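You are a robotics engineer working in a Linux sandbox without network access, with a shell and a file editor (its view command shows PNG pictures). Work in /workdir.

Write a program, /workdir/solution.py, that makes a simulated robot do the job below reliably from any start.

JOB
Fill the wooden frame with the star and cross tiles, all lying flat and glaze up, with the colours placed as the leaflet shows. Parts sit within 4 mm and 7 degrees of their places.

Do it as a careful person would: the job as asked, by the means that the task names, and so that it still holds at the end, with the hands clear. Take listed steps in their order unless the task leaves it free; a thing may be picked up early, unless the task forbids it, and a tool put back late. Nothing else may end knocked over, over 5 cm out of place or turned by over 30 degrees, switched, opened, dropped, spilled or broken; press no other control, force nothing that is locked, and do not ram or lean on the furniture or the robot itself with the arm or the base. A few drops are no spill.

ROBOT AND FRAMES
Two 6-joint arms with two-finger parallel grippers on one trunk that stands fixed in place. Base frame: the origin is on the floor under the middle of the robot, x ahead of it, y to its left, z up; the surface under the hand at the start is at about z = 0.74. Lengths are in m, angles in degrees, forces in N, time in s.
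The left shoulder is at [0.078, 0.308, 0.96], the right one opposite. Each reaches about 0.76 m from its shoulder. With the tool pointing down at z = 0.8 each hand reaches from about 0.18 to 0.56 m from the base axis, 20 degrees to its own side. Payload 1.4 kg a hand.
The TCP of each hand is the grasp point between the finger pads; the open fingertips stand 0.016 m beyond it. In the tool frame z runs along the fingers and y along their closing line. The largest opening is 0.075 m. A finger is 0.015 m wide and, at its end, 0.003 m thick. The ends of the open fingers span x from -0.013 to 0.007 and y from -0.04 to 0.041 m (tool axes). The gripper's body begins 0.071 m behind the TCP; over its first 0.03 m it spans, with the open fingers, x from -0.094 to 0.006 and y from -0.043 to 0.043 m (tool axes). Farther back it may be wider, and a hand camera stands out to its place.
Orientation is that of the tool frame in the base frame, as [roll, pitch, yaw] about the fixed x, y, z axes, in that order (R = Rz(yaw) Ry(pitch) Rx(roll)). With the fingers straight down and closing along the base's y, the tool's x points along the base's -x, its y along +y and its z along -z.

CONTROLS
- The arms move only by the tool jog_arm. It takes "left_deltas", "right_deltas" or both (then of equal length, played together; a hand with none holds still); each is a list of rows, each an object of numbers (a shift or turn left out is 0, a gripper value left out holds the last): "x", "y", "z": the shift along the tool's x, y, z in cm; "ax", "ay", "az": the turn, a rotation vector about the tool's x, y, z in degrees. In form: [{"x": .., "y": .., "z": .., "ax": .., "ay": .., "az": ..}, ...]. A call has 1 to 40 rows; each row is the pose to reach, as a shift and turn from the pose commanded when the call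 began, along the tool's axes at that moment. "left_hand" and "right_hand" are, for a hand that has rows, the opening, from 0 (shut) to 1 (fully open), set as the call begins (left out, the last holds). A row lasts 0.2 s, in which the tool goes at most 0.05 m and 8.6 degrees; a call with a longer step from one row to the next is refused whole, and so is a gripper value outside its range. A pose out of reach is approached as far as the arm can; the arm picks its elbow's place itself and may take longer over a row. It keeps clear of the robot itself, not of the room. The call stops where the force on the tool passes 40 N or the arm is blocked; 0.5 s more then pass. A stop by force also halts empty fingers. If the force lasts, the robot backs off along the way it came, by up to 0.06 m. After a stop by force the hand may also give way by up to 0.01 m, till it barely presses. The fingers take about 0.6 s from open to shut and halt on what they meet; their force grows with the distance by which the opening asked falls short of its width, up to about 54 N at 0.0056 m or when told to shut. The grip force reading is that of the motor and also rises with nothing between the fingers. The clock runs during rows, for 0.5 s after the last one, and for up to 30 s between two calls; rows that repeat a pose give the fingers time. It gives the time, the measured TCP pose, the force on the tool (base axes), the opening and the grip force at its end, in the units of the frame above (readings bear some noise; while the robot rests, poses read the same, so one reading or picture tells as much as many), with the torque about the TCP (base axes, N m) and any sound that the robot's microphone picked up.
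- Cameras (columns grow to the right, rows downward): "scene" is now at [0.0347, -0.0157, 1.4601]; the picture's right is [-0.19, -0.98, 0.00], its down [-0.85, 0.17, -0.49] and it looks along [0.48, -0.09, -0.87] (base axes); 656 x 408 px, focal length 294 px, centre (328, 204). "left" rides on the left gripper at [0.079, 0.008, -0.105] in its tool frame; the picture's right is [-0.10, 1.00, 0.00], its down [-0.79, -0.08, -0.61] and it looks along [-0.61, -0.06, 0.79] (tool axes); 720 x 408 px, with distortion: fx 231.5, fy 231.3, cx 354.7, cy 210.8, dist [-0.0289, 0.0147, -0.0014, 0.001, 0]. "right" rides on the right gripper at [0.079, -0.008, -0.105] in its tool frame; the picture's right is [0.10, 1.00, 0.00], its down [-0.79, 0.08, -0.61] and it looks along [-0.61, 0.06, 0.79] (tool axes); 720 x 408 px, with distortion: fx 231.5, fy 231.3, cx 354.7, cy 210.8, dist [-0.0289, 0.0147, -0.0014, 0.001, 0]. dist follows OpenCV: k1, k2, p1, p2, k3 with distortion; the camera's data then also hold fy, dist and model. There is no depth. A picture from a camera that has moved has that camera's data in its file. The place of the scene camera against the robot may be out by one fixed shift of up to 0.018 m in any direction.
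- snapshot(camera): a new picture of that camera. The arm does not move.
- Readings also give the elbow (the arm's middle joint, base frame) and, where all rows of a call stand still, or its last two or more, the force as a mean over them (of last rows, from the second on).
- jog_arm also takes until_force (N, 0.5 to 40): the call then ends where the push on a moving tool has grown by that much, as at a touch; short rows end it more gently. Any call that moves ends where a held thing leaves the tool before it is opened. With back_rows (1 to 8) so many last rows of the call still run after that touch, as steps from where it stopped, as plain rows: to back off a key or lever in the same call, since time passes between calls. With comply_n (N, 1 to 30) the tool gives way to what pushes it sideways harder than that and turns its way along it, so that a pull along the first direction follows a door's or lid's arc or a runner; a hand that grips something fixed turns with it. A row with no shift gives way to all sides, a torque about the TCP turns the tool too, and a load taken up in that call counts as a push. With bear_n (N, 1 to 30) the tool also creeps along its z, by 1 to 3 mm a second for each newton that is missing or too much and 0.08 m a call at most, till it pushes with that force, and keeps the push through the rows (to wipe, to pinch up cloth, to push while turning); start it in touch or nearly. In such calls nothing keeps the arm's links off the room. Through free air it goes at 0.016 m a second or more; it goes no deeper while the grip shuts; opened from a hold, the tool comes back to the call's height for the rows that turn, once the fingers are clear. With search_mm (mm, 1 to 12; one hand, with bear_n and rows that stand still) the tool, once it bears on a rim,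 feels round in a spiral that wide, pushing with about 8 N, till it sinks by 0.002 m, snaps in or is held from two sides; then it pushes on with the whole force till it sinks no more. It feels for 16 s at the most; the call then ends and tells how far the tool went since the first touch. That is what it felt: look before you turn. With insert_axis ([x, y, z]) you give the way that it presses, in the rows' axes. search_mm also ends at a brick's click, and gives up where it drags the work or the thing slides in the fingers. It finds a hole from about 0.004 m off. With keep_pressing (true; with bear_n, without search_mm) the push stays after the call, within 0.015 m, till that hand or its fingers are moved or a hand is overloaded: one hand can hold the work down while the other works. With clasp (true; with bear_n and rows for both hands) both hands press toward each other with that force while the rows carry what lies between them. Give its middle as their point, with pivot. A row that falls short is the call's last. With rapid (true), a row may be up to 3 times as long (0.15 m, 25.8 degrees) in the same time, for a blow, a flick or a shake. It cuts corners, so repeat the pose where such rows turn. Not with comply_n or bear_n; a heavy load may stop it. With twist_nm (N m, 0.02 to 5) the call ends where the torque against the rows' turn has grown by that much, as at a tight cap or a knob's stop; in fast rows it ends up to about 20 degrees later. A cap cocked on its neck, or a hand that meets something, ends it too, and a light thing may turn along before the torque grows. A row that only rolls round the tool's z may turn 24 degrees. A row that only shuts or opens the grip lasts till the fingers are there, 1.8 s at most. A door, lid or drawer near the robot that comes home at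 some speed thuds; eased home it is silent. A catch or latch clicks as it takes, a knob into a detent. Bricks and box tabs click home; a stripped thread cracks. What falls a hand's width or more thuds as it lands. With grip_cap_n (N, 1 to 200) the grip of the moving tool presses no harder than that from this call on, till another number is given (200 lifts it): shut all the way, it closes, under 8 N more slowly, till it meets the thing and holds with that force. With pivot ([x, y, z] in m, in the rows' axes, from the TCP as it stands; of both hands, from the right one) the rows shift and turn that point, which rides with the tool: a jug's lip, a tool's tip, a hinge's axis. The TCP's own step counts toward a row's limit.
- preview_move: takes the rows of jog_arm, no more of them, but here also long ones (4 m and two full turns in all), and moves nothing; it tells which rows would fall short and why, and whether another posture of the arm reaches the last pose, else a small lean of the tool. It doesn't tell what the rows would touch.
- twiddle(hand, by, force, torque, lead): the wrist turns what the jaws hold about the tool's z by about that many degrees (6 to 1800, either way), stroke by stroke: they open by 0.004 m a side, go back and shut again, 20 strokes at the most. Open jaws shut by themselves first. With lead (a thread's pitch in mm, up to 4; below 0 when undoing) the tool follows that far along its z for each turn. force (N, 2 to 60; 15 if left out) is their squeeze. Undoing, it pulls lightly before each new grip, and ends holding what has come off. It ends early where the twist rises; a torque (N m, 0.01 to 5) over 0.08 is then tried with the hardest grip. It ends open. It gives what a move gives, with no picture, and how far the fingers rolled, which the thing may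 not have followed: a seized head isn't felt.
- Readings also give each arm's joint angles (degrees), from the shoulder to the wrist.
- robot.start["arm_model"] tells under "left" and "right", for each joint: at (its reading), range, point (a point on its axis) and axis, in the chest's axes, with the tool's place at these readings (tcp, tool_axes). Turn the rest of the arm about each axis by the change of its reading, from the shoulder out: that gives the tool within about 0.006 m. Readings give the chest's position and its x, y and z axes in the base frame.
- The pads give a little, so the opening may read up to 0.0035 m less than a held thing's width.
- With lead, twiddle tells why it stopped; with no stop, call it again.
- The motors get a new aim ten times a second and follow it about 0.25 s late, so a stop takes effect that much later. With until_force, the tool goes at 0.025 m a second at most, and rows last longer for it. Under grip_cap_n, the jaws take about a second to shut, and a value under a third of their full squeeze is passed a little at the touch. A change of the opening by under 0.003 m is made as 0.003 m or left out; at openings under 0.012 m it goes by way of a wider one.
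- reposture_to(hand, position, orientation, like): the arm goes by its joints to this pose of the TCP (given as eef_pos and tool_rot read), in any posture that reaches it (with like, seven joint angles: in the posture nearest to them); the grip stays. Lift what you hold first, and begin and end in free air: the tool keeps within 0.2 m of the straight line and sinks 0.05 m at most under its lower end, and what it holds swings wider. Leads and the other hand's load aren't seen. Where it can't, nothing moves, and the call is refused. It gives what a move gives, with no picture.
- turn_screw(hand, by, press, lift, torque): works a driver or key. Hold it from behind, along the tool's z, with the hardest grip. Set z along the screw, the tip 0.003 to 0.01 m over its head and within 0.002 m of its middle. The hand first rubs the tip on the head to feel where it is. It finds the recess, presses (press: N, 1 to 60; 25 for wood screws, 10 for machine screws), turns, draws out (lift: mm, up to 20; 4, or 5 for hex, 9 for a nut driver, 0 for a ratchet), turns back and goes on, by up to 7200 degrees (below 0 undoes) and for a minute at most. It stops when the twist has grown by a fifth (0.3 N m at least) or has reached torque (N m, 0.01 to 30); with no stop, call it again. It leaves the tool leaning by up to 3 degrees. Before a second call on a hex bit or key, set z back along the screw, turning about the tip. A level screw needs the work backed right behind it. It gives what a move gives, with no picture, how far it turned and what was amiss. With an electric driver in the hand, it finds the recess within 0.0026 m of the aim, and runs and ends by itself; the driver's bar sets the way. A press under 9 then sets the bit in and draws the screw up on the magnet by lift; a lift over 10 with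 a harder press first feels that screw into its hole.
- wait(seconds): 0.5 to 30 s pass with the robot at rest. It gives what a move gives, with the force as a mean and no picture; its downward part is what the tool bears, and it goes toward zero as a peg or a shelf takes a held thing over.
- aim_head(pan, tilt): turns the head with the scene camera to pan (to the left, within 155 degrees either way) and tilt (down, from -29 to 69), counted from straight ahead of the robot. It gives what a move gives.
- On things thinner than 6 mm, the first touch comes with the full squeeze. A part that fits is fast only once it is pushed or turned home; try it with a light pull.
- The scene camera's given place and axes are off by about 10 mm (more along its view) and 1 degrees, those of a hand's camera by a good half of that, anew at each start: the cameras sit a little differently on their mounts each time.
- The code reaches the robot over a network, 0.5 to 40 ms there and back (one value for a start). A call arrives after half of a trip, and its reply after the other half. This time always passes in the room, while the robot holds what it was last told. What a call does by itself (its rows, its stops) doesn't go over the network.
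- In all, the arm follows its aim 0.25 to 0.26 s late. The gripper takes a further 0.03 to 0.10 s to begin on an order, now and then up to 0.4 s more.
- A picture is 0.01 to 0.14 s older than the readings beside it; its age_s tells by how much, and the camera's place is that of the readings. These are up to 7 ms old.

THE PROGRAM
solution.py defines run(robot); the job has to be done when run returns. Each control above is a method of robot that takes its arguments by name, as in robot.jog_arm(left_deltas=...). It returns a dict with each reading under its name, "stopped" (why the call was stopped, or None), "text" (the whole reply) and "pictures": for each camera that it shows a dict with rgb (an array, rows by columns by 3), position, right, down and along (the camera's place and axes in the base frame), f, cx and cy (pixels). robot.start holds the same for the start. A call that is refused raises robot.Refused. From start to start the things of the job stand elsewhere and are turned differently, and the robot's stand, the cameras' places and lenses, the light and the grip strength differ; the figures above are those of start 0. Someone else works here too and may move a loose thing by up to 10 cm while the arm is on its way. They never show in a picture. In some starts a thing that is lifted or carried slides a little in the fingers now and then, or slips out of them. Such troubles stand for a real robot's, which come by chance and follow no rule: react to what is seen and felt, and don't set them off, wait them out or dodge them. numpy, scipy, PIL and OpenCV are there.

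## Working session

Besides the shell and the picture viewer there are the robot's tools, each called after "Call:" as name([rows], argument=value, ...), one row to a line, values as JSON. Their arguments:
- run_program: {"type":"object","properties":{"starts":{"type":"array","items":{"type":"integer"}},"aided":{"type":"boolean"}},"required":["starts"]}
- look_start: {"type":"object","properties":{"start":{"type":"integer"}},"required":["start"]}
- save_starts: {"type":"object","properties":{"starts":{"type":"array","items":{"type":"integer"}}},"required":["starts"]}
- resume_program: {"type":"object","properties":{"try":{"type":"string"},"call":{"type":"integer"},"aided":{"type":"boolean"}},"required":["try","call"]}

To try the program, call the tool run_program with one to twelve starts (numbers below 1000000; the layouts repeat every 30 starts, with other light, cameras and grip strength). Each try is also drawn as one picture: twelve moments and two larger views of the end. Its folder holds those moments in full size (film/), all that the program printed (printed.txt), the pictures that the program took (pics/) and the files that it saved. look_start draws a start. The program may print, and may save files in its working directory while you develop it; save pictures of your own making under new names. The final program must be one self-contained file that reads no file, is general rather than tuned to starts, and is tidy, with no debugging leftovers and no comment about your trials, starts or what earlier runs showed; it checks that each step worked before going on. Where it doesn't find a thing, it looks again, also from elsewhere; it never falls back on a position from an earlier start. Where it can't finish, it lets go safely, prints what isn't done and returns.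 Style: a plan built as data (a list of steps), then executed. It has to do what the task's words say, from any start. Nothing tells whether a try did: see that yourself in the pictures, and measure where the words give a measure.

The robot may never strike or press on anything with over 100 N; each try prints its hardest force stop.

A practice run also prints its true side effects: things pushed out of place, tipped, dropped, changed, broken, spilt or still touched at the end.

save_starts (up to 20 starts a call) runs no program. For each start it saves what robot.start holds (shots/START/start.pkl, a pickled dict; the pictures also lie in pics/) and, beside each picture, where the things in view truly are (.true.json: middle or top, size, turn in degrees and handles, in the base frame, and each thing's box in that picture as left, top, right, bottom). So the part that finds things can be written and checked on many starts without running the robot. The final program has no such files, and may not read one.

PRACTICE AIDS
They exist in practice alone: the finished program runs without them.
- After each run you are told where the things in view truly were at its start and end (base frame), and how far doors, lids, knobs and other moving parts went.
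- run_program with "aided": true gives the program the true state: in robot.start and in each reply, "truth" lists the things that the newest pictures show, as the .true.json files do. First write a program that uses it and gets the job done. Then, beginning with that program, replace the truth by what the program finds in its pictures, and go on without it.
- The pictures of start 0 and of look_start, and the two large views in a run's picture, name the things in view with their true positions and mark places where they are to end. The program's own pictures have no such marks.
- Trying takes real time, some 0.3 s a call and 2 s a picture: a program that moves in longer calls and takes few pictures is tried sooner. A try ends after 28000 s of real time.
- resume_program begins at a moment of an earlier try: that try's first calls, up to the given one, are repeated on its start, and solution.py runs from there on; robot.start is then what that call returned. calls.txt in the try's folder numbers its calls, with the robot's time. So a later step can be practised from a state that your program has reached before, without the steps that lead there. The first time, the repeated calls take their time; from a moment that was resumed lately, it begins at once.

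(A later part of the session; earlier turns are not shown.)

```bash
cd /workdir && sed -n 1,380p src/e_job.py
```

```text
# ---------------------------------------------------------------- the job

TRAVEL = FRAME_TOP + 35 * MM        # height of the fingertips on the way
DETOUR = 5.0                        # cost of setting a tile down and taking it anew
GOOD, POOR = 0.55, 0.38             # scores of fits
FLAT = {"star": 0.41, "cross": 0.37, "half": 0.49}      # scores that part tiles lying in their slots from those that hang
PLAY = 0.7 * MM                     # by which a laid tile may shift from one picture to the next
BESIDE = 45 * MM                    # within which a tile may lean on the frame
ATTEMPTS = 12


class Trouble(Exception):
    """A step did not go as it should."""


def outward(arm):
    return 1 if arm.side == "left" else -1


def slot_pose(x, y, yaw):
    return planar(x * S, y * S, yaw * DEG)


def lacking(wanted, tiles):
    return Counter(entry[:2] for entry in wanted) - Counter((tile.kind, tile.colour) for tile in tiles)


class Job:
    def __init__(self, robot):
        self.robot = robot
        self.arms = tuple(Arm(robot, side) for side in SHOULDER)
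        self.busy = None            # the arm that is out over the table
        self.frame = np.eye(4)
        self.home = None            # where the frame lay at first
        self.placed = None          # where it was put for the work
        self.tiles = []             # loose tiles
        self.hints = []             # places where a tile was last seen
        self.laid = []              # tiles in the frame, in its axes
        self.shape = EMPTY_FRAME
        self.held = None            # the tile in the hand, with its pose in the tool's axes
        self.hold = None            # that pose as it was taken, or after its last slide
        self.width = 0.0            # its width between the pads
        self.rest = None            # where it can be set down
        self.setbacks = 0           # in the present step
        self.chance = np.random.default_rng(0)

    # ---- moving about

    def park(self, arm):
        rest = hand_pose(0.25, 0.46 * outward(arm), 0.93, 25 * DEG * outward(arm), 0)
        arm.go(lifted(arm.tool, max(0, 0.87 - arm.tool[2, 3])), rest, rest=0)
        if self.busy is arm:
            self.busy = None

    def travel(self, arm, goal, opening=None):
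        if self.busy is not arm:
            self.finish()
            arm.synchronise()
        self.busy = arm
        ways = [lifted(pose, max(0, TRAVEL - apply(pose, FINGERTIP)[2])) for pose in (arm.tool, goal)]
        if not arm.go(*(ways if apart(arm.tool, goal) > 0.03 else []), goal, opening=opening):
            raise Trouble("the arm was stopped on its way")

    def hover(self, arm, x, y):
        """Takes the open hand to where its camera looks down on a place."""
        swing = np.arctan2(y - SHOULDER[arm.side][1], x - SHOULDER[arm.side][0])
        poses = [planar(x, y, yaw, 0.885) @ hand_pose(-back, 0, 0, 0, tilt * DEG) for yaw in (swing / 3, swing)
                 for back, tilt in ((-0.02, -10), (0.02, 5), (0.06, 15), (0.11, 25), (0.16, 30))]
        costs = [arm.strain(pose) + 0.3 * (k % 5) + 0.4 * (k // 5) + self.whim() for k, pose in enumerate(poses)]
        if min(costs) == np.inf:
            raise Trouble("the place cannot be looked at")
        self.travel(arm, poses[np.argmin(costs)], FULL_OPENING)

    def frame_view(self, arm):
        """A picture of the hand's camera, with its pose in the frame's axes."""
        view = arm.look()
        self.see_frame(arm, view)
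        view.pose = inv(self.frame) @ view.pose
        return view

    def overview(self):
        """A picture of the whole frame from each hand; it also makes both arms agree on places."""
        views = []
        for arm in self.arms:
            self.hover(arm, *apply(self.frame, np.array([0, outward(arm) * S, 0]))[:2])
            views.append(self.frame_view(arm))
        return views

    def glances(self, point):
        """Close and slanting pictures of a point of the frame, each from a new side."""
        yaws = []
        while True:
            options = []
            for arm, yaw, tilt in product(self.arms, np.arange(-90, 91, 15) * DEG, (0, 10 * DEG)):
                pose = planar(*apply(self.frame, point)[:2], yaw, FRAME_TOP) @ hand_pose(-0.035, 0, 0.045, 0, tilt)
                novelty = min([1] + [abs(yaw - other) for other in yaws])
                options.append((arm.strain(pose) + 2 * (arm is not self.busy) - 5 * novelty - 3 * tilt + self.chance.uniform(), arm, yaw, pose))
            cost, arm, yaw, pose = min(options, key=first)
            if cost == np.inf:
                raise Trouble("the place cannot be looked at")
            yaws.append(yaw)
            self.travel(arm, pose, FULL_OPENING)
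            yield self.frame_view(arm)

    def steer(self, arm, locate, stages):
        """Lowers the fingertips onto the pose that locate finds anew in each picture.

        Each stage is a height above that pose, and how near to come to it sideways and in height.
        """
        stage, heights = 0, []
        for leniency in np.linspace(1, 1.5, 20):
            goal = locate(arm.look())
            miss = apply(arm.tool, FINGERTIP) - apply(goal, FINGERTIP)
            while np.all([norm(miss[:2]), abs(miss[2] - stages[stage][0])] < leniency * np.array(stages[stage][1:])):
                if (stage := stage + 1) == len(stages):
                    return
                heights = []
            heights.append(miss[2] - stages[stage][0])
            if stage and len(heights) > 2 and heights[-1] > max(heights[-3] - MM, 2 * stages[stage][2]):
                stage -= 1      # a finger has landed on something
            arm.nudge(lifted(goal, stages[stage][0]), FINGERTIP, 0.6 * stages[stage][2])
        raise Trouble("the fingers did not get down to their place")

    def nearer_arm(self, y):
        return min(self.arms, key=lambda arm: abs(SHOULDER[arm.side][1] - y))

    def whim(self):
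        """After setbacks, other ways get their chance."""
        return self.chance.uniform(0, 1.5 * min(self.setbacks, 4))

    # ---- the frame

    def survey(self):
        """Looks over the table with the scene camera; corrects the frame's pose where that is far off."""
        self.finish()
        grid = ground_grid((0.48, 0), (0.34, 0.45), 2.5 * MM, FRAME_TOP + RIM)
        for pan, tilt in ((0, 62), (15, 55), (-15, 55), (0, 68)):
            self.robot.aim_head(pan=pan, tilt=tilt)
            view = View(self.robot.snapshot(camera="scene")["pictures"]["scene"])
            poses = [inv(view.pose) @ level(pose, FRAME_TOP) for pose in search(view, EMPTY_FRAME.top, grid, all_yaws("frame", 3 * DEG), 8)]
            fits = [fit(view, EMPTY_FRAME.edges(pose), pose, loose(10, 10, 12, 1, 4), (5, 3, 2, 2)) for pose in poses]
            if fits and merit(found := max(fits, key=merit)) > POOR:
                break
        else:
            raise Trouble("the frame is not in sight")
        seen = view.pose @ found.pose
        swing = wrap(heading(seen) - heading(self.frame), np.pi)
        seen = planar(*seen[:2, 3], heading(self.frame) + swing, FRAME_TOP)
        if apart(seen, self.frame) > 50 * MM or abs(swing) > 8 * DEG:
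            self.frame = seen
        view.pose = self.frame @ inv(seen) @ view.pose
        return Cloth(view, self.frame)

    def see_frame(self, arm, view, doubt=30 * MM, freedom=loose(4, 4, 0, 0, 2)):
        """Finds the frame, and the tiles in it, in a picture of the hand's camera.

        Where it is within doubt of its known place, the difference is put down to the arm's readings.
        """
        def fitted(pose, own, tries):
            there = inv(view.pose) @ pose
            edges = self.shape.edges(there)
            return best_fit(view, edges, there, arm.freedom(pose, own), tries, 0.62, play_of(edges, self.laid, PLAY))

        found = fitted(self.frame, freedom, 3)
        for z in (RIM, 0):
            if merit(found) < GOOD:
                edges = self.shape.top[abs(self.shape.top[:, 2] - z) < MM]
                grid = ground_grid(self.frame[:2, 3], 0.16, 2.5 * MM, FRAME_TOP + z)
                poses = search(view, edges, grid, heading(self.frame) + np.arange(-45, 46, 3) * DEG, 5)
                found = max([found] + [fitted(level(pose, FRAME_TOP), loose(6, 6, 0, 0, 3), 3) for pose in poses], key=merit)
        if merit(found) < POOR:
            raise Trouble("the frame is not where it was")
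        if merit(found) > GOOD:
            for tile, amounts in zip(self.laid, found.amounts[:-12].reshape(-1, 3)):
                tile.slide(*PLAY * amounts)
            self.update_shape()
        seen = level(arm.accept(view, found), FRAME_TOP)
        agreement = shift(*(self.frame - seen)[:2, 3] * (apart(seen, self.frame) < doubt))
        arm.base, view.pose, self.frame = agreement @ arm.base, agreement @ view.pose, agreement @ seen
        return self.frame

    def update_shape(self):
        self.shape = Shape(frame_prisms(self.laid))

    def unlaid(self):
        return [entry for entry in LEAFLET if all(apart(slot_pose(*entry[2:]), tile.slot) > MM for tile in self.laid)]

    def near_frame(self, pose, margin):
        return (abs((inv(self.frame) @ pose)[:2, 3]) < np.array(OUTER) + margin).all()

    def pull_frame(self):
        """Pinches a wall of the frame and slides it to where both arms reach every slot."""
        goal = work_place(self.survey(), self.frame)
        grips = [(drawback + arm.strain(self.frame @ pose) + arm.strain(goal @ pose) + self.whim(), arm, pose)
                 for pose, drawback in wall_grips(self.shape) for arm in self.arms]
        cost, arm, pose = min(grips, key=first, default=(np.inf, None, None))
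        if awkwardness(self.frame) > awkwardness(goal) + 3 and cost < np.inf:
            self.drag(arm, pose, goal)
        self.placed = self.frame

    def drag(self, arm, pose, goal):
        expected = self.frame
        self.travel(arm, lifted(self.frame @ pose, 60 * MM), 40 * MM)
        if apart(expected, self.see_frame(arm, arm.look())) > MM:
            raise Trouble("the frame has been moved")
        path = drag_path(self.frame, goal)
        arm.go(lifted(self.frame @ pose, 22 * MM), pace=SLOW)
        self.steer(arm, lambda view: self.see_frame(arm, view) @ pose, [(19 * MM, 4 * MM, 8 * MM), (0, 4 * MM, 1.7 * MM)])
        arm.grip(0)
        for stop in path + path[-1:] * 2:
            if abs(arm.opening - (OUTER[0] - INNER[0])) > 5 * MM:
                raise Trouble("the frame is not in the hand")
            if apart(self.see_frame(arm, arm.look(), 0), stop) > 8 * MM:
                arm.haul(lifted(stop, -MM) @ pose)
                self.frame = level(arm.tool @ inv(pose), FRAME_TOP)
        arm.relax()
        self.let_go(arm)
        self.see_frame(arm, arm.look(), 0)

    # ---- finding tiles

    def missing(self):
        """The tiles that are neither laid nor known to lie clear of the frame."""
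        return lacking(self.unlaid(), self.tiles)

    def vacant(self, tile):
        return all(norm((tile.middle - other.middle)[:2]) > 27 * MM for other in self.tiles)

    def identify(self, arm, view, kind, pose):
        """Fits a kind of tile to the picture near a pose; gives its colour and the fit, or None."""
        known = [tile.colour for tile in self.tiles if tile.kind == kind and apart(tile.pose, pose) < 20 * MM]

        def colour_at(there):
            colour = glaze(view, kind, there)
            return known[0] if known and colour in (None, "unclear") else colour

        def fitted(colour):
            return best_fit(view, tile_shape(kind, colour).edges(there), there, arm.freedom(pose, loose(5, 5, 4, 0, 5)), 0)

        there = inv(view.pose) @ pose
        found = fitted(guess := colour_at(there) or ("unclear" if kind == "star" else "teal"))
        if (colour := colour_at(found.pose)) not in (None, guess):
            found = fitted(colour)
        return (colour, found) if colour and found.seen > 0.65 and merit(found) > (POOR if known else 0.48) else None

    def spot(self, arm, view, middle, reach, height):
        """Brings the list of loose tiles up to date with what a picture shows about a place."""
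        grid, finds = ground_grid(middle, reach, 1.5 * MM, height), []
        for kind in GRIPS:
            for pose in search(view, tile_shape(kind, "white" if kind == "star" else "teal").top, grid, all_yaws(kind), 12):
                if not self.near_frame(pose, 15 * MM) and (result := self.identify(arm, view, kind, pose)):
                    colour, found = result
                    whole = kind != "half" and colour != "unclear" and found.seen > 0.9
                    finds.append((merit(found) + 0.1 * whole, kind, colour, found))
        finds.sort(key=first, reverse=True)
        if finds and merit(finds[0][3]) > GOOD:
            arm.accept(view, finds[0][3])
        fresh = []
        for _, kind, colour, found in finds:
            pose = view.pose @ found.pose
            if all(apart(pose, other.pose) > 27 * MM for other in fresh):
                fresh.append(Tile(kind, colour, level(pose, pose[2, 3])))

        def outdated(old):
            in_sight = view.shows(view.pixels(apply(old.pose, OUTLINE[old.kind]))[None]).all()
            near = abs(old.pose[:2, 3] - middle).max() < reach - 10 * MM and norm(old.pose[:3, 3] - view.pose[:3, 3]) < 0.25
            return in_sight and near or any(apart(old.pose, tile.pose) < 30 * MM for tile in fresh)

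        self.tiles = fresh + [old for old in self.tiles if not outdated(old)]

    def spot_fallen(self, view, middle):
        """A missing tile that leans, stands on edge or lies upside down about a place, or None."""
        grid, obstacles, finds = ground_grid(middle, 0.1, 1.5 * MM, TRAY + THICK), self.obstacles(), [(GOOD, None)]
        for kind, colour in self.missing():
            def vacant(pose):
                return self.vacant(Tile(kind, colour, pose)) and not self.near_frame(pose, 15 * MM)

            sought = Tile(kind, colour, shift(*middle))
            for pose in best_guesses(view, obstacles, sought, fallen(view, sought, grid, 8, vacant)):
                found = fit_among(view, obstacles, sought, pose, loose(2, 2, 2, 3, 3), WIDE[2:])
                if vacant(pose := view.pose @ found.pose) and looks_right(view, sought, pose):
                    finds.append((merit(found), replace(sought, pose=pose)))
        return max(finds, key=first)[1]

    def hunt(self, point):
        """A missing tile that lies astray about a point of the frame, or None; one that is in its slot counts as laid."""
        views, finds = list(islice(self.glances(point), 3)), [(0.5, None)]
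        for kind, colour, *place in self.unlaid():
            tile = Tile(kind, colour, slot_pose(*place), slot_pose(*place))
            if (kind, colour) in self.missing() and norm(tile.middle - point) < 60 * MM:
                self.check(tile, views, np.inf)
        for kind, colour in self.missing():
            for score, pose in triangulate(views, self.shape, Tile(kind, colour, shift(*point))):
                if self.vacant(tile := Tile(kind, colour, self.frame @ pose)):
                    finds.append((score, tile))
        return max(finds, key=first)[1]

    def look_about(self, x, y):
        """Looks for the missing tiles about a place; gives one that lies astray, or None."""
        if self.near_frame(shift(x, y), BESIDE):
            stray = self.hunt(apply(inv(self.frame), np.array([x, y, FRAME_TOP])))
            if stray or not self.missing():
                return stray
        arm = self.nearer_arm(y)
        self.hover(arm, x, y)
        view = arm.look()
        if apart(shift(x, y), self.frame) < 0.17:
            self.see_frame(arm, view)
        self.spot(arm, view, (x, y), 0.2, TRAY + THICK)
        return self.spot_fallen(view, (x, y)) if self.setbacks else None

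    def find_tiles(self, wanted):
        """Looks from one place after another, the likeliest first, until all the wanted tiles lie ready."""
        x0, y0 = self.home[:2, 3]
        trays = [(np.clip(x0, 0.46, 0.56) + dx, y0 + side * dy) for dx, dy in ((-0.04, 0.3), (0.05, 0.27), (-0.07, 0.38)) for side in (1, -1)]
        inside = [apply(self.frame, np.array([x, y, 0]))[:2] for x in (1.4 * S, -1.4 * S) for y in (-2.6 * S, 0, 2.6 * S)]
        elsewhere = [(x, y) for y in (0.48, 0.3, 0.1, -0.1, -0.3, -0.48) for x in (0.3, 0.43, 0.56)[::1 if y in (0.48, 0.1, -0.3) else -1]]
        places = trays + elsewhere + inside
        while places and lacking([entry for entry in wanted if entry in self.unlaid()], self.tiles):
            if self.hints:
                places.sort(key=lambda place: norm(place - self.hints[0]))
            stray = None
            with suppress(Trouble):
                stray = self.look_about(*(self.hints or places).pop(0))
            if stray:
                self.hints.insert(0, stray.middle[:2])
                self.rescue(stray)
        self.hints = []

    def see_tile(self, arm, view, tile):
        there = inv(view.pose) @ tile.pose
        freedom = arm.freedom(tile.pose, loose(3, 3, 3, 4, 4) if tile.tipped else loose(3, 3, 1.5, 0, 4))
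        found = best_fit(view, tile_shape(tile.kind, tile.colour, tile.upset).edges(there), there, freedom, 6, 0.68)
        if merit(found) < POOR:
            self.forget(tile)
            raise Trouble("the tile is not where it was")
        pose = arm.accept(view, found)
        tile.pose = pose if tile.tipped else level(pose, pose[2, 3])
        return tile.pose

    def forget(self, tile):
        self.tiles = [other for other in self.tiles if other is not tile]
        self.hints.append(tile.middle[:2])

    def obstacles(self, besides=None):
        return Shape(frame_prisms(self.laid, self.frame) + [tile.prism(1) for tile in self.tiles if tile is not besides])

    def pickups(self, tile):
        return pickups(self.arms, tile, self.obstacles(tile))

    # ---- choosing the way of a tile

    def direct_route(self, tiles, slot):
        routes = [(np.inf, None, None, None)]
        for tile in tiles:
            for grasp in self.pickups(tile):
                cost, turned = insertion(grasp, tile.kind, self.frame, slot)
                routes.append((grasp.cost + cost + self.whim(), tile, grasp, turned))
        return min(routes, key=first)

    def bare_places(self):
        """Poses in which a tile can lie on bare cloth, with room for the fingers."""
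        cloth = self.survey()
        places = ground_grid((0.42, 0), (0.16, 0.48), 0.04, TABLE + THICK).reshape(-1, 3)
        places = places[cloth.room(cloth.bare, places) > 65 * MM]
        return [planar(x, y, yaw, z) for x, y, z in places for yaw in np.arange(0, 6.2, 30 * DEG)]

    def detour(self, tiles, slot):
        """The best way to set a tile down on bare cloth, so that a good grip takes it from there into its slot."""
        rests, kind = self.bare_places(), tiles[0].kind
        firsts = [(tile, grasp) for tile in tiles for grasp in self.pickups(tile)]
        firsts = sorted(firsts, key=lambda option: option[1].cost + self.whim())[:16]
        lasts = [(grasp.cost + insertion(grasp, kind, self.frame, slot)[0], grasp) for grasp in all_grasps(self.arms, kind) if grasp.tilt < 22 * DEG]
        lasts = sorted(lasts, key=first)[:24]
        routes = [(np.inf, None, None, None)]
        for rest in rests if firsts else ():
            options = [(grasp.cost + grasp.arm.strain(rest @ grasp.landing @ grasp.pose), tile, grasp) for tile, grasp in firsts]
            cost, tile, grasp = min(options, key=first)
```

```bash
cd /workdir && sed -n 380,740p src/e_job.py
```

```text
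            cost, tile, grasp = min(options, key=first)
            if cost < np.inf:
                cost += min(later + last.arm.strain(rest @ last.pose) for later, last in lasts)
                routes.append((cost + DETOUR + 2 * apart(rest, tile.pose), tile, grasp, rest @ grasp.landing))
        return min(routes, key=first)

    # ---- handling tiles

    def approach(self, tile, grasp):
        """Looks at a tile and its neighbours from above; gives it as seen now, and the grasp as it now fits."""
        arm = grasp.arm
        self.travel(arm, lifted(tile.pose @ grasp.pose, 55 * MM), FULL_OPENING)
        self.spot(arm, arm.look(), tile.pose[:2, 3], 0.14, np.clip(tile.pose[2, 3], TABLE + THICK, TRAY + THICK))
        for now in self.tiles:
            swing = wrap(heading(now.pose) - heading(tile.pose), SYMMETRY[tile.kind])
            if (now.kind, now.colour) == (tile.kind, tile.colour) and apart(now.pose, tile.pose) < 40 * MM and abs(swing) < 15 * DEG:
                now.pose = now.pose @ turn("z", SYMMETRY[tile.kind] * round(wrap(heading(tile.pose) - heading(now.pose)) / SYMMETRY[tile.kind]))
                for option in self.pickups(now):
                    if option.pose is grasp.pose and option.cost < 1.5 * grasp.cost + 2.5:
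                        return now, option
        self.hints.append(tile.middle[:2])
        raise Trouble("things have changed about the tile")

    def grab(self, tile, grasp, locate):
        """Brings the fingers down round a tile, whose pose locate finds in each picture, and shuts them."""
        arm = grasp.arm
        arm.go(lifted(tile.pose @ grasp.pose, GRIP_DEPTH + 8 * MM), pace=SLOW, opening=grasp.opening)
        stages = [(GRIP_DEPTH + 6 * MM, max((grasp.opening - grasp.width) / 7, 1.2 * MM), 5 * MM), (0, 1.8 * MM, 1.3 * MM)]
        self.steer(arm, lambda view: locate(arm, view, tile) @ grasp.pose, stages)
        arm.grip(0)
        self.tiles = [other for other in self.tiles if other is not tile]
        self.hold, self.width = inv(arm.tool) @ tile.pose, grasp.width
        self.held = Tile(tile.kind, tile.colour, self.hold)

    def pick(self, tile, grasp):
        arm = grasp.arm
        tile, grasp = self.approach(tile, grasp)
        self.grab(tile, grasp, self.see_tile)
        self.rest = tile.pose
        self.see_held(arm, loose(1.5, 1.5, 0.25, 0.7, 4))
        self.hold = self.held.pose
        arm.go(lifted(arm.tool, 28 * MM), pace=2 * SLOW, rest=0)

    def holding(self, arm):
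        return self.held is not None and abs(arm.opening - self.width) < 9 * MM

    def see_held(self, arm, freedom=loose(0.4, 0.4, 0.1, 0.8, 1)):
        """Finds the tile in the fingers, also where it has slid; gives the picture with the tile masked."""
        view, tile = arm.look(), self.held
        if not self.holding(arm):
            raise Trouble("the tile is not in the hand")
        there = inv(arm.camera) @ self.hold
        edges = tile_shape(tile.kind, tile.colour).edges(there)
        sliding = carried(inv(self.hold), np.diag([2.5 * MM, 0.5 * MM, 1.5 * MM, 1 * DEG, 6 * DEG, 2 * DEG]))
        found, slid = best_fit(view, edges, there, freedom, 2, 0.6), best_fit(view, edges, there, sliding, 8, 0.6)
        if slid.score > found.score + 0.12:
            found, self.hold = slid, arm.camera @ slid.pose
        if found.score < 0.25:
            raise Trouble("the tile does not sit well in the hand")
        tile.pose = arm.camera @ found.pose
        if (colour := glaze(view, tile.kind, found.pose)) not in (tile.colour, "unclear", None) and found.score > POOR:
            tile.colour = colour
            raise Trouble("the tile has another colour")
        view.cover(apply(found.pose, CORNERS[tile.kind]), 2)
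        return view

    def let_go(self, arm):
        arm.grip(min(arm.opening + 7 * MM, FULL_OPENING))
        self.held = None
        self.withdraw(arm)

    def withdraw(self, arm):
        arm.go(lifted(arm.tool, 16 * MM), pace=SLOW, rest=0)
        arm.go(lifted(arm.tool, 35 * MM), opening=FULL_OPENING)

    def set_on_edge(self, arm, rest):
        """Stands the held tile on the cloth; a finger that lies on its glaze then pushes it over onto its foot."""
        goal = rest @ inv(self.held.pose)
        self.hints.insert(0, rest[:2, 3])
        arm.go(lifted(arm.tool, 50 * MM), lifted(goal, 60 * MM))
        arm.go(lifted(goal, -4 * MM), pace=SLOW, learn=False)
        arm.relax()
        arm.grip(self.width + 40 * MM)
        if self.width == THICK:
            strokes = [shift(*-along * MM * rest[:2, 2], up * MM) @ arm.tool for along, up in ((19, 0), (29, 9), (52, 12))]
            arm.go(*strokes, pace=CREEP, learn=False)
        self.let_go(arm)

    def set_down(self, arm, rest):
        if lean(rest) > UPSET:
            return self.set_on_edge(arm, rest)
        self.travel(arm, lifted(rest, 25 * MM) @ inv(self.held.pose))
        with suppress(Trouble):
            self.see_held(arm)
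        arm.go(lifted(rest, -2 * MM) @ inv(self.held.pose), pace=SLOW, learn=False)
        self.tiles.append(replace(self.held, pose=rest))
        self.let_go(arm)

    def place_held(self, arm, place):
        """Looks how high the held tile is above a place in the frame, and how far beside it."""
        self.see_frame(arm, self.see_held(arm))
        off = inv(self.frame @ place) @ arm.tool @ self.held.pose
        return off[2, 3], sideways(off, self.held.kind)

    def carry(self, arm, place, height):
        """The tool pose that has the held tile at a height above a place in the frame."""
        return self.frame @ lifted(place, height) @ inv(self.held.pose)

    def ease(self, arm, place, height, slack=MM, learn=True):
        foot = apply(self.held.pose, np.array([0, 0, 3 * MM - THICK]))
        arm.nudge(self.carry(arm, place, height), foot, slack, learn=learn)

    def lowest(self, arm, slot):
        """The height of the held tile in its slot at which the fingers are just clear of its neighbours."""
        return max(0, -headroom(self.shape, slot @ inv(self.held.pose), arm.opening + 4 * MM, 3 * MM)) + 1.3 * MM

    def correct_range(self, arm, rise):
        """Shifts the held tile along the line of sight, where pictures are least sure, so that it gets higher by rise."""
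        pose = arm.tool @ self.held.pose
        sight = (pose - arm.tool @ arm.camera)[:3, 3]
        self.hold = self.held.pose = inv(arm.tool) @ shift(*sight * np.clip(rise, -4 * MM, 4 * MM) / sight[2]) @ pose

    def enter(self, arm, slot):
        """Lines the held tile up over the gap that its neighbours leave, and lowers it into that."""
        for _ in range(3):
            if arm.strain(self.carry(arm, slot, 0)) == np.inf:
                raise Trouble("the slot is out of reach")
            self.travel(arm, self.carry(arm, slot, THICK + 25 * MM))
            if self.place_held(arm, slot)[1] < 30 * MM:
                break
        place, stalls, poked = shift(*leeway(self.shape, self.held.kind, slot)) @ slot, 0, None
        arm.go(self.carry(arm, place, THICK + 7 * MM), pace=SLOW)
        for attempt in range(24):
            height, miss = self.place_held(arm, place)
            lowest = self.lowest(arm, slot)
            if height < max(THICK - 5 * MM, min(lowest + 1.5 * MM, THICK - 2.5 * MM)):
                return
            if stalled := poked is not None and poked - height < 0.8 * MM:
                self.correct_range(arm, THICK - height)
                stalls += 1
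            dither = 0.7 * MM * min(max(stalls - 1, 0), 3) * turn("z", 2.4 * stalls)[:3, 0]
            place = shift(*leeway(self.shape, self.held.kind, slot) + dither) @ slot
            if not stalled and (poked or height < THICK + 9 * MM and miss < (1.5 + 0.05 * attempt) * MM):
                self.ease(arm, place, min(max(lowest, 7 * MM), height - 9 * MM), learn=False)
                poked = height
            else:
                self.ease(arm, place, THICK + 3.5 * MM, 1.5 * MM)
                poked = None
        raise Trouble("the tile does not go into its slot")

    def seat(self, arm, slot):
        """Takes the held tile down in its slot and up against the neighbours that lie there, and lets it go."""
        place, push = snug(slot, [slot_pose(*entry[2:]) for entry in self.unlaid()]), np.zeros(3)
        if self.held.kind == "half" and self.lowest(arm, slot) > 5 * MM:
            place = slot @ shift(1.1 * MM)      # its foot stays above the wall, and must not land on that
        for attempt in range(6):
            now = inv(self.frame) @ arm.tool @ self.held.pose
            lowest, short = self.lowest(arm, slot), (place - now)[:3, 3] * [1, 1, 0]
            intrusion = (slot - now)[:3, 3] @ (place - slot)[:3, 3] / MM
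            low = now[2, 3] < max(lowest + 1.5 * MM, 6 * MM)
            if low and sideways(inv(place) @ now, self.held.kind) < (1.5 + 0.25 * attempt) * MM and intrusion <= 0.2 * attempt * MM:
                break
            self.ease(arm, shift(*push) @ place, max(lowest, 3 * MM), 0.7 * MM, learn=False)
            height, miss = self.place_held(arm, slot)
            stuck = apart(inv(self.frame) @ arm.tool @ self.held.pose, now) < 0.5 * MM
            push = (push + short) * stuck
        else:
            if height > lowest + 5 * MM or miss > 3.5 * MM:
                raise Trouble("the tile does not go down in its slot")
        tile = replace(self.held, pose=inv(self.frame) @ arm.tool @ self.held.pose, slot=slot)
        tile.slide()
        self.let_go(arm)
        return tile

    def check(self, tile, views, enough=0.12):
        """Whether the pictures show a tile flat in its slot; only then does it count as laid."""
        self.laid = [other for other in self.laid if other is not tile]
        self.update_shape()
        evidence = 0.0
        for view in islice(views, 5):
            found = seated(view, self.shape, tile)
            if found.seen > 0.7:
                glazed = glaze(view, tile.kind, found.pose) in (tile.colour, "unclear")
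                evidence += merit(found) - FLAT[tile.kind] - 0.15 * (not glazed)
                if merit(found) > GOOD:
                    tile.pose = view.pose @ found.pose
            if abs(evidence) > enough:
                break
        if evidence > 0:
            tile.slide()
            self.laid.append(tile)
            self.update_shape()
        return evidence > 0

    def confirm(self, tile, views):
        """Checks a tile in the given pictures, and in closer ones while these leave doubt."""
        hints, self.hints = self.hints, [apply(self.frame, tile.middle)[:2]] + self.hints
        if not self.check(tile, chain(views, self.glances(tile.middle))):
            raise Trouble("the tile does not lie flat")
        self.hints = hints

    # ---- setting things right

    def shove(self, point, way):
        """Sets the fingertips on a point of a tile on the frame, and rubs it in a direction."""
        hands = [(arm, hand_pose(*apply(self.frame, point), yaw * DEG, tilt))
                 for arm, yaw, tilt in product(self.arms, range(-60, 61, 15), TILTS[:5])]
        cost, arm, hand = min(((arm.strain(hand) + lean(hand @ DOWN), arm, hand) for arm, hand in hands), key=first)
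        if cost == np.inf:
            raise Trouble("the tile is out of reach")
        self.travel(arm, lifted(hand, 30 * MM), 8 * MM)
        hand, way = inv(self.frame) @ hand, way * [1, 1, 0] * 10 * MM / max(norm(way[:2]), 0.1 * MM)
        self.steer(arm, lambda view: self.see_frame(arm, view) @ hand, [(8 * MM, 3 * MM, 3 * MM)])
        strokes = [np.zeros(3), *(apply(turn("z", angle * DEG), way) for angle in (0, 50, -50, 0))]
        arm.go(*(self.frame @ shift(x, y, -4 * MM - point[2] / 3) @ hand for x, y, _ in strokes), pace=CREEP, learn=False)
        self.withdraw(arm)

    def make_room(self, slot):
        """Shoves the laid tiles that have crept into an empty slot back out of it."""
        for tile in self.laid:
            away = tile.slot[:3, 3] - slot[:3, 3]
            crept = (apply(tile.slot, OUTLINE[tile.kind]) - apply(tile.pose, OUTLINE[tile.kind])) @ away / norm(away)
            if norm(away) < 1.5 * S and crept.max() > 1.2 * MM:
                self.shove(tile.middle, away)

    def rescue(self, tile):
        """Takes a tile that lies on the frame, leans on something or has fallen over to bare cloth."""
        place, framed = inv(self.frame) @ tile.pose, self.near_frame(tile.pose, BESIDE)
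        slots = [slot_pose(*entry[2:]) for entry in self.unlaid() if entry[:2] == (tile.kind, tile.colour)]
        slot = min(slots, key=lambda slot: apart(slot, place))
        cost, _, grasp, self.rest = self.detour([tile], slot)
        if tile.upset and cost == np.inf:
            raise Trouble("a fallen tile cannot be taken")
        if not tile.upset and (cost == np.inf or framed and self.setbacks % 4 == 3):
            top, foot = apply(place, MIDDLE[tile.kind] - [(0, 0, 0), (0, 0, 2.5 * THICK)])
            self.shove(top, apply(slot, MIDDLE[tile.kind]) - foot)
            raise Trouble("a tile lies astray")

        def locate(arm, view, tile):
            tile.pose = self.see_frame(arm, view) @ place if framed else self.see_tile(arm, view, tile)
            return tile.pose

        arm = grasp.arm
        self.travel(arm, lifted(tile.pose @ grasp.pose, 55 * MM), FULL_OPENING)
        locate(arm, arm.look(), tile)
        self.grab(tile, grasp, locate)
        arm.go(lifted(arm.tool, 28 * MM), pace=SLOW, rest=0)
        if not self.holding(arm):
            raise Trouble("the tile is not in the hand")
        self.set_down(arm, self.rest)
        if tile.upset:
            raise Trouble("a tile had fallen over, and has been turned")

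    def recover(self):
        """Gets the hand empty and clear after a setback."""
        if arm := self.busy:
            arm.relax()
            if self.holding(arm):
                arm.go(lifted(arm.tool, 25 * MM), pace=SLOW, rest=0)
                return self.set_down(arm, self.rest)
            if self.held:
                self.hints.insert(0, arm.tool[:2, 3])
            self.let_go(arm)

    # ---- the steps of the plan

    def get_ready(self):
        for arm in self.arms:
            self.park(arm)
        self.survey()
        self.home = self.frame
        for arm, doubt in zip(self.arms, (0, 30 * MM)):
            self.hover(arm, self.frame[0, 3] - 0.03, self.frame[1, 3] + 0.1 * outward(arm))
            if not arm.calibrate():
                raise Trouble("the fingers are not seen well")
            self.see_frame(arm, arm.look(), doubt, loose(20, 20, 0, 0, 1))

    def take_stock(self):
        self.overview()
        self.find_tiles(LEAFLET)

    def lay(self, *entry):
        slot = slot_pose(*entry[2:])
        if entry in self.unlaid() and (self.setbacks > 2 or apart(self.placed, self.frame) > 50 * MM):
            self.pull_frame()
        self.find_tiles(LEAFLET if self.setbacks else [entry])
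        if entry not in self.unlaid():
            return
        if self.setbacks > 1:
            self.make_room(slot)
        for detours in range(3):
            tiles = [tile for tile in self.tiles if (tile.kind, tile.colour) == entry[:2]]
            if not tiles:
                raise Trouble("no such tile is found")
            cost, tile, grasp, turned = self.direct_route(tiles, slot)
            if cost > DETOUR + 4 + 1.5 * self.setbacks + 3 * detours and (detour := self.detour(tiles, slot))[0] < cost:
                self.pick(*detour[1:3])
                self.set_down(self.busy, detour[3])
            elif cost < np.inf:
                break
        else:
            raise Trouble("the tile cannot be taken to its slot")
        self.pick(tile, grasp)
        self.enter(self.busy, turned)
        self.confirm(self.seat(self.busy, turned), map(self.frame_view, [self.busy]))

    def inspect(self):
        """Looks at all the tiles in the frame once more; those that are amiss are laid anew."""
        for entry in self.unlaid():
            self.lay(*entry)
        views = self.overview()
        for tile in list(self.laid):
            self.confirm(tile, views)

    def finish(self):
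        if self.busy:
            self.park(self.busy)

    def persist(self, step, arguments):
        """Tries a step again and again; tells whether it worked."""
        for self.setbacks in range(ATTEMPTS):
            try:
                if self.setbacks:
                    self.recover()
                step(self, *arguments)
                return True
            except (Trouble, self.robot.Refused) as trouble:
                print(f"Setback in {step.__name__}{arguments}: {trouble}")
        return False


# Kind, colour, lattice point and heading of each tile, in the leaflet's order; x points away from the robot, y to the left.
LEAFLET = [("half", "teal", 2, 1, 180), ("half", "teal", 2, -1, 180), ("half", "teal", 0, 3, -90),
           ("star", "yellow", 1, 2, 0), ("star", "white", 1, 0, 0), ("star", "blue", 1, -2, 0),
           ("half", "teal", 0, -3, 90), ("cross", "teal", 0, 1, 0), ("cross", "teal", 0, -1, 0),
           ("star", "blue", -1, 2, 0), ("star", "white", -1, 0, 0), ("star", "yellow", -1, -2, 0),
           ("half", "teal", -2, 1, 0), ("half", "teal", -2, -1, 0)]

PLAN = [(Job.get_ready, ()), (Job.pull_frame, ()), (Job.take_stock, ()),
        *((Job.lay, tile) for tile in LEAFLET),
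        (Job.inspect, ()), (Job.finish, ())]


def run(robot):
    job = Job(robot)
    for step, arguments in PLAN:
        if not job.persist(step, arguments):
            job.persist(Job.recover, ())
            job.persist(Job.finish, ())
            print(f"Not done: stopped at {step.__name__}{arguments}; tiles not laid: {job.unlaid()}")
            return
```

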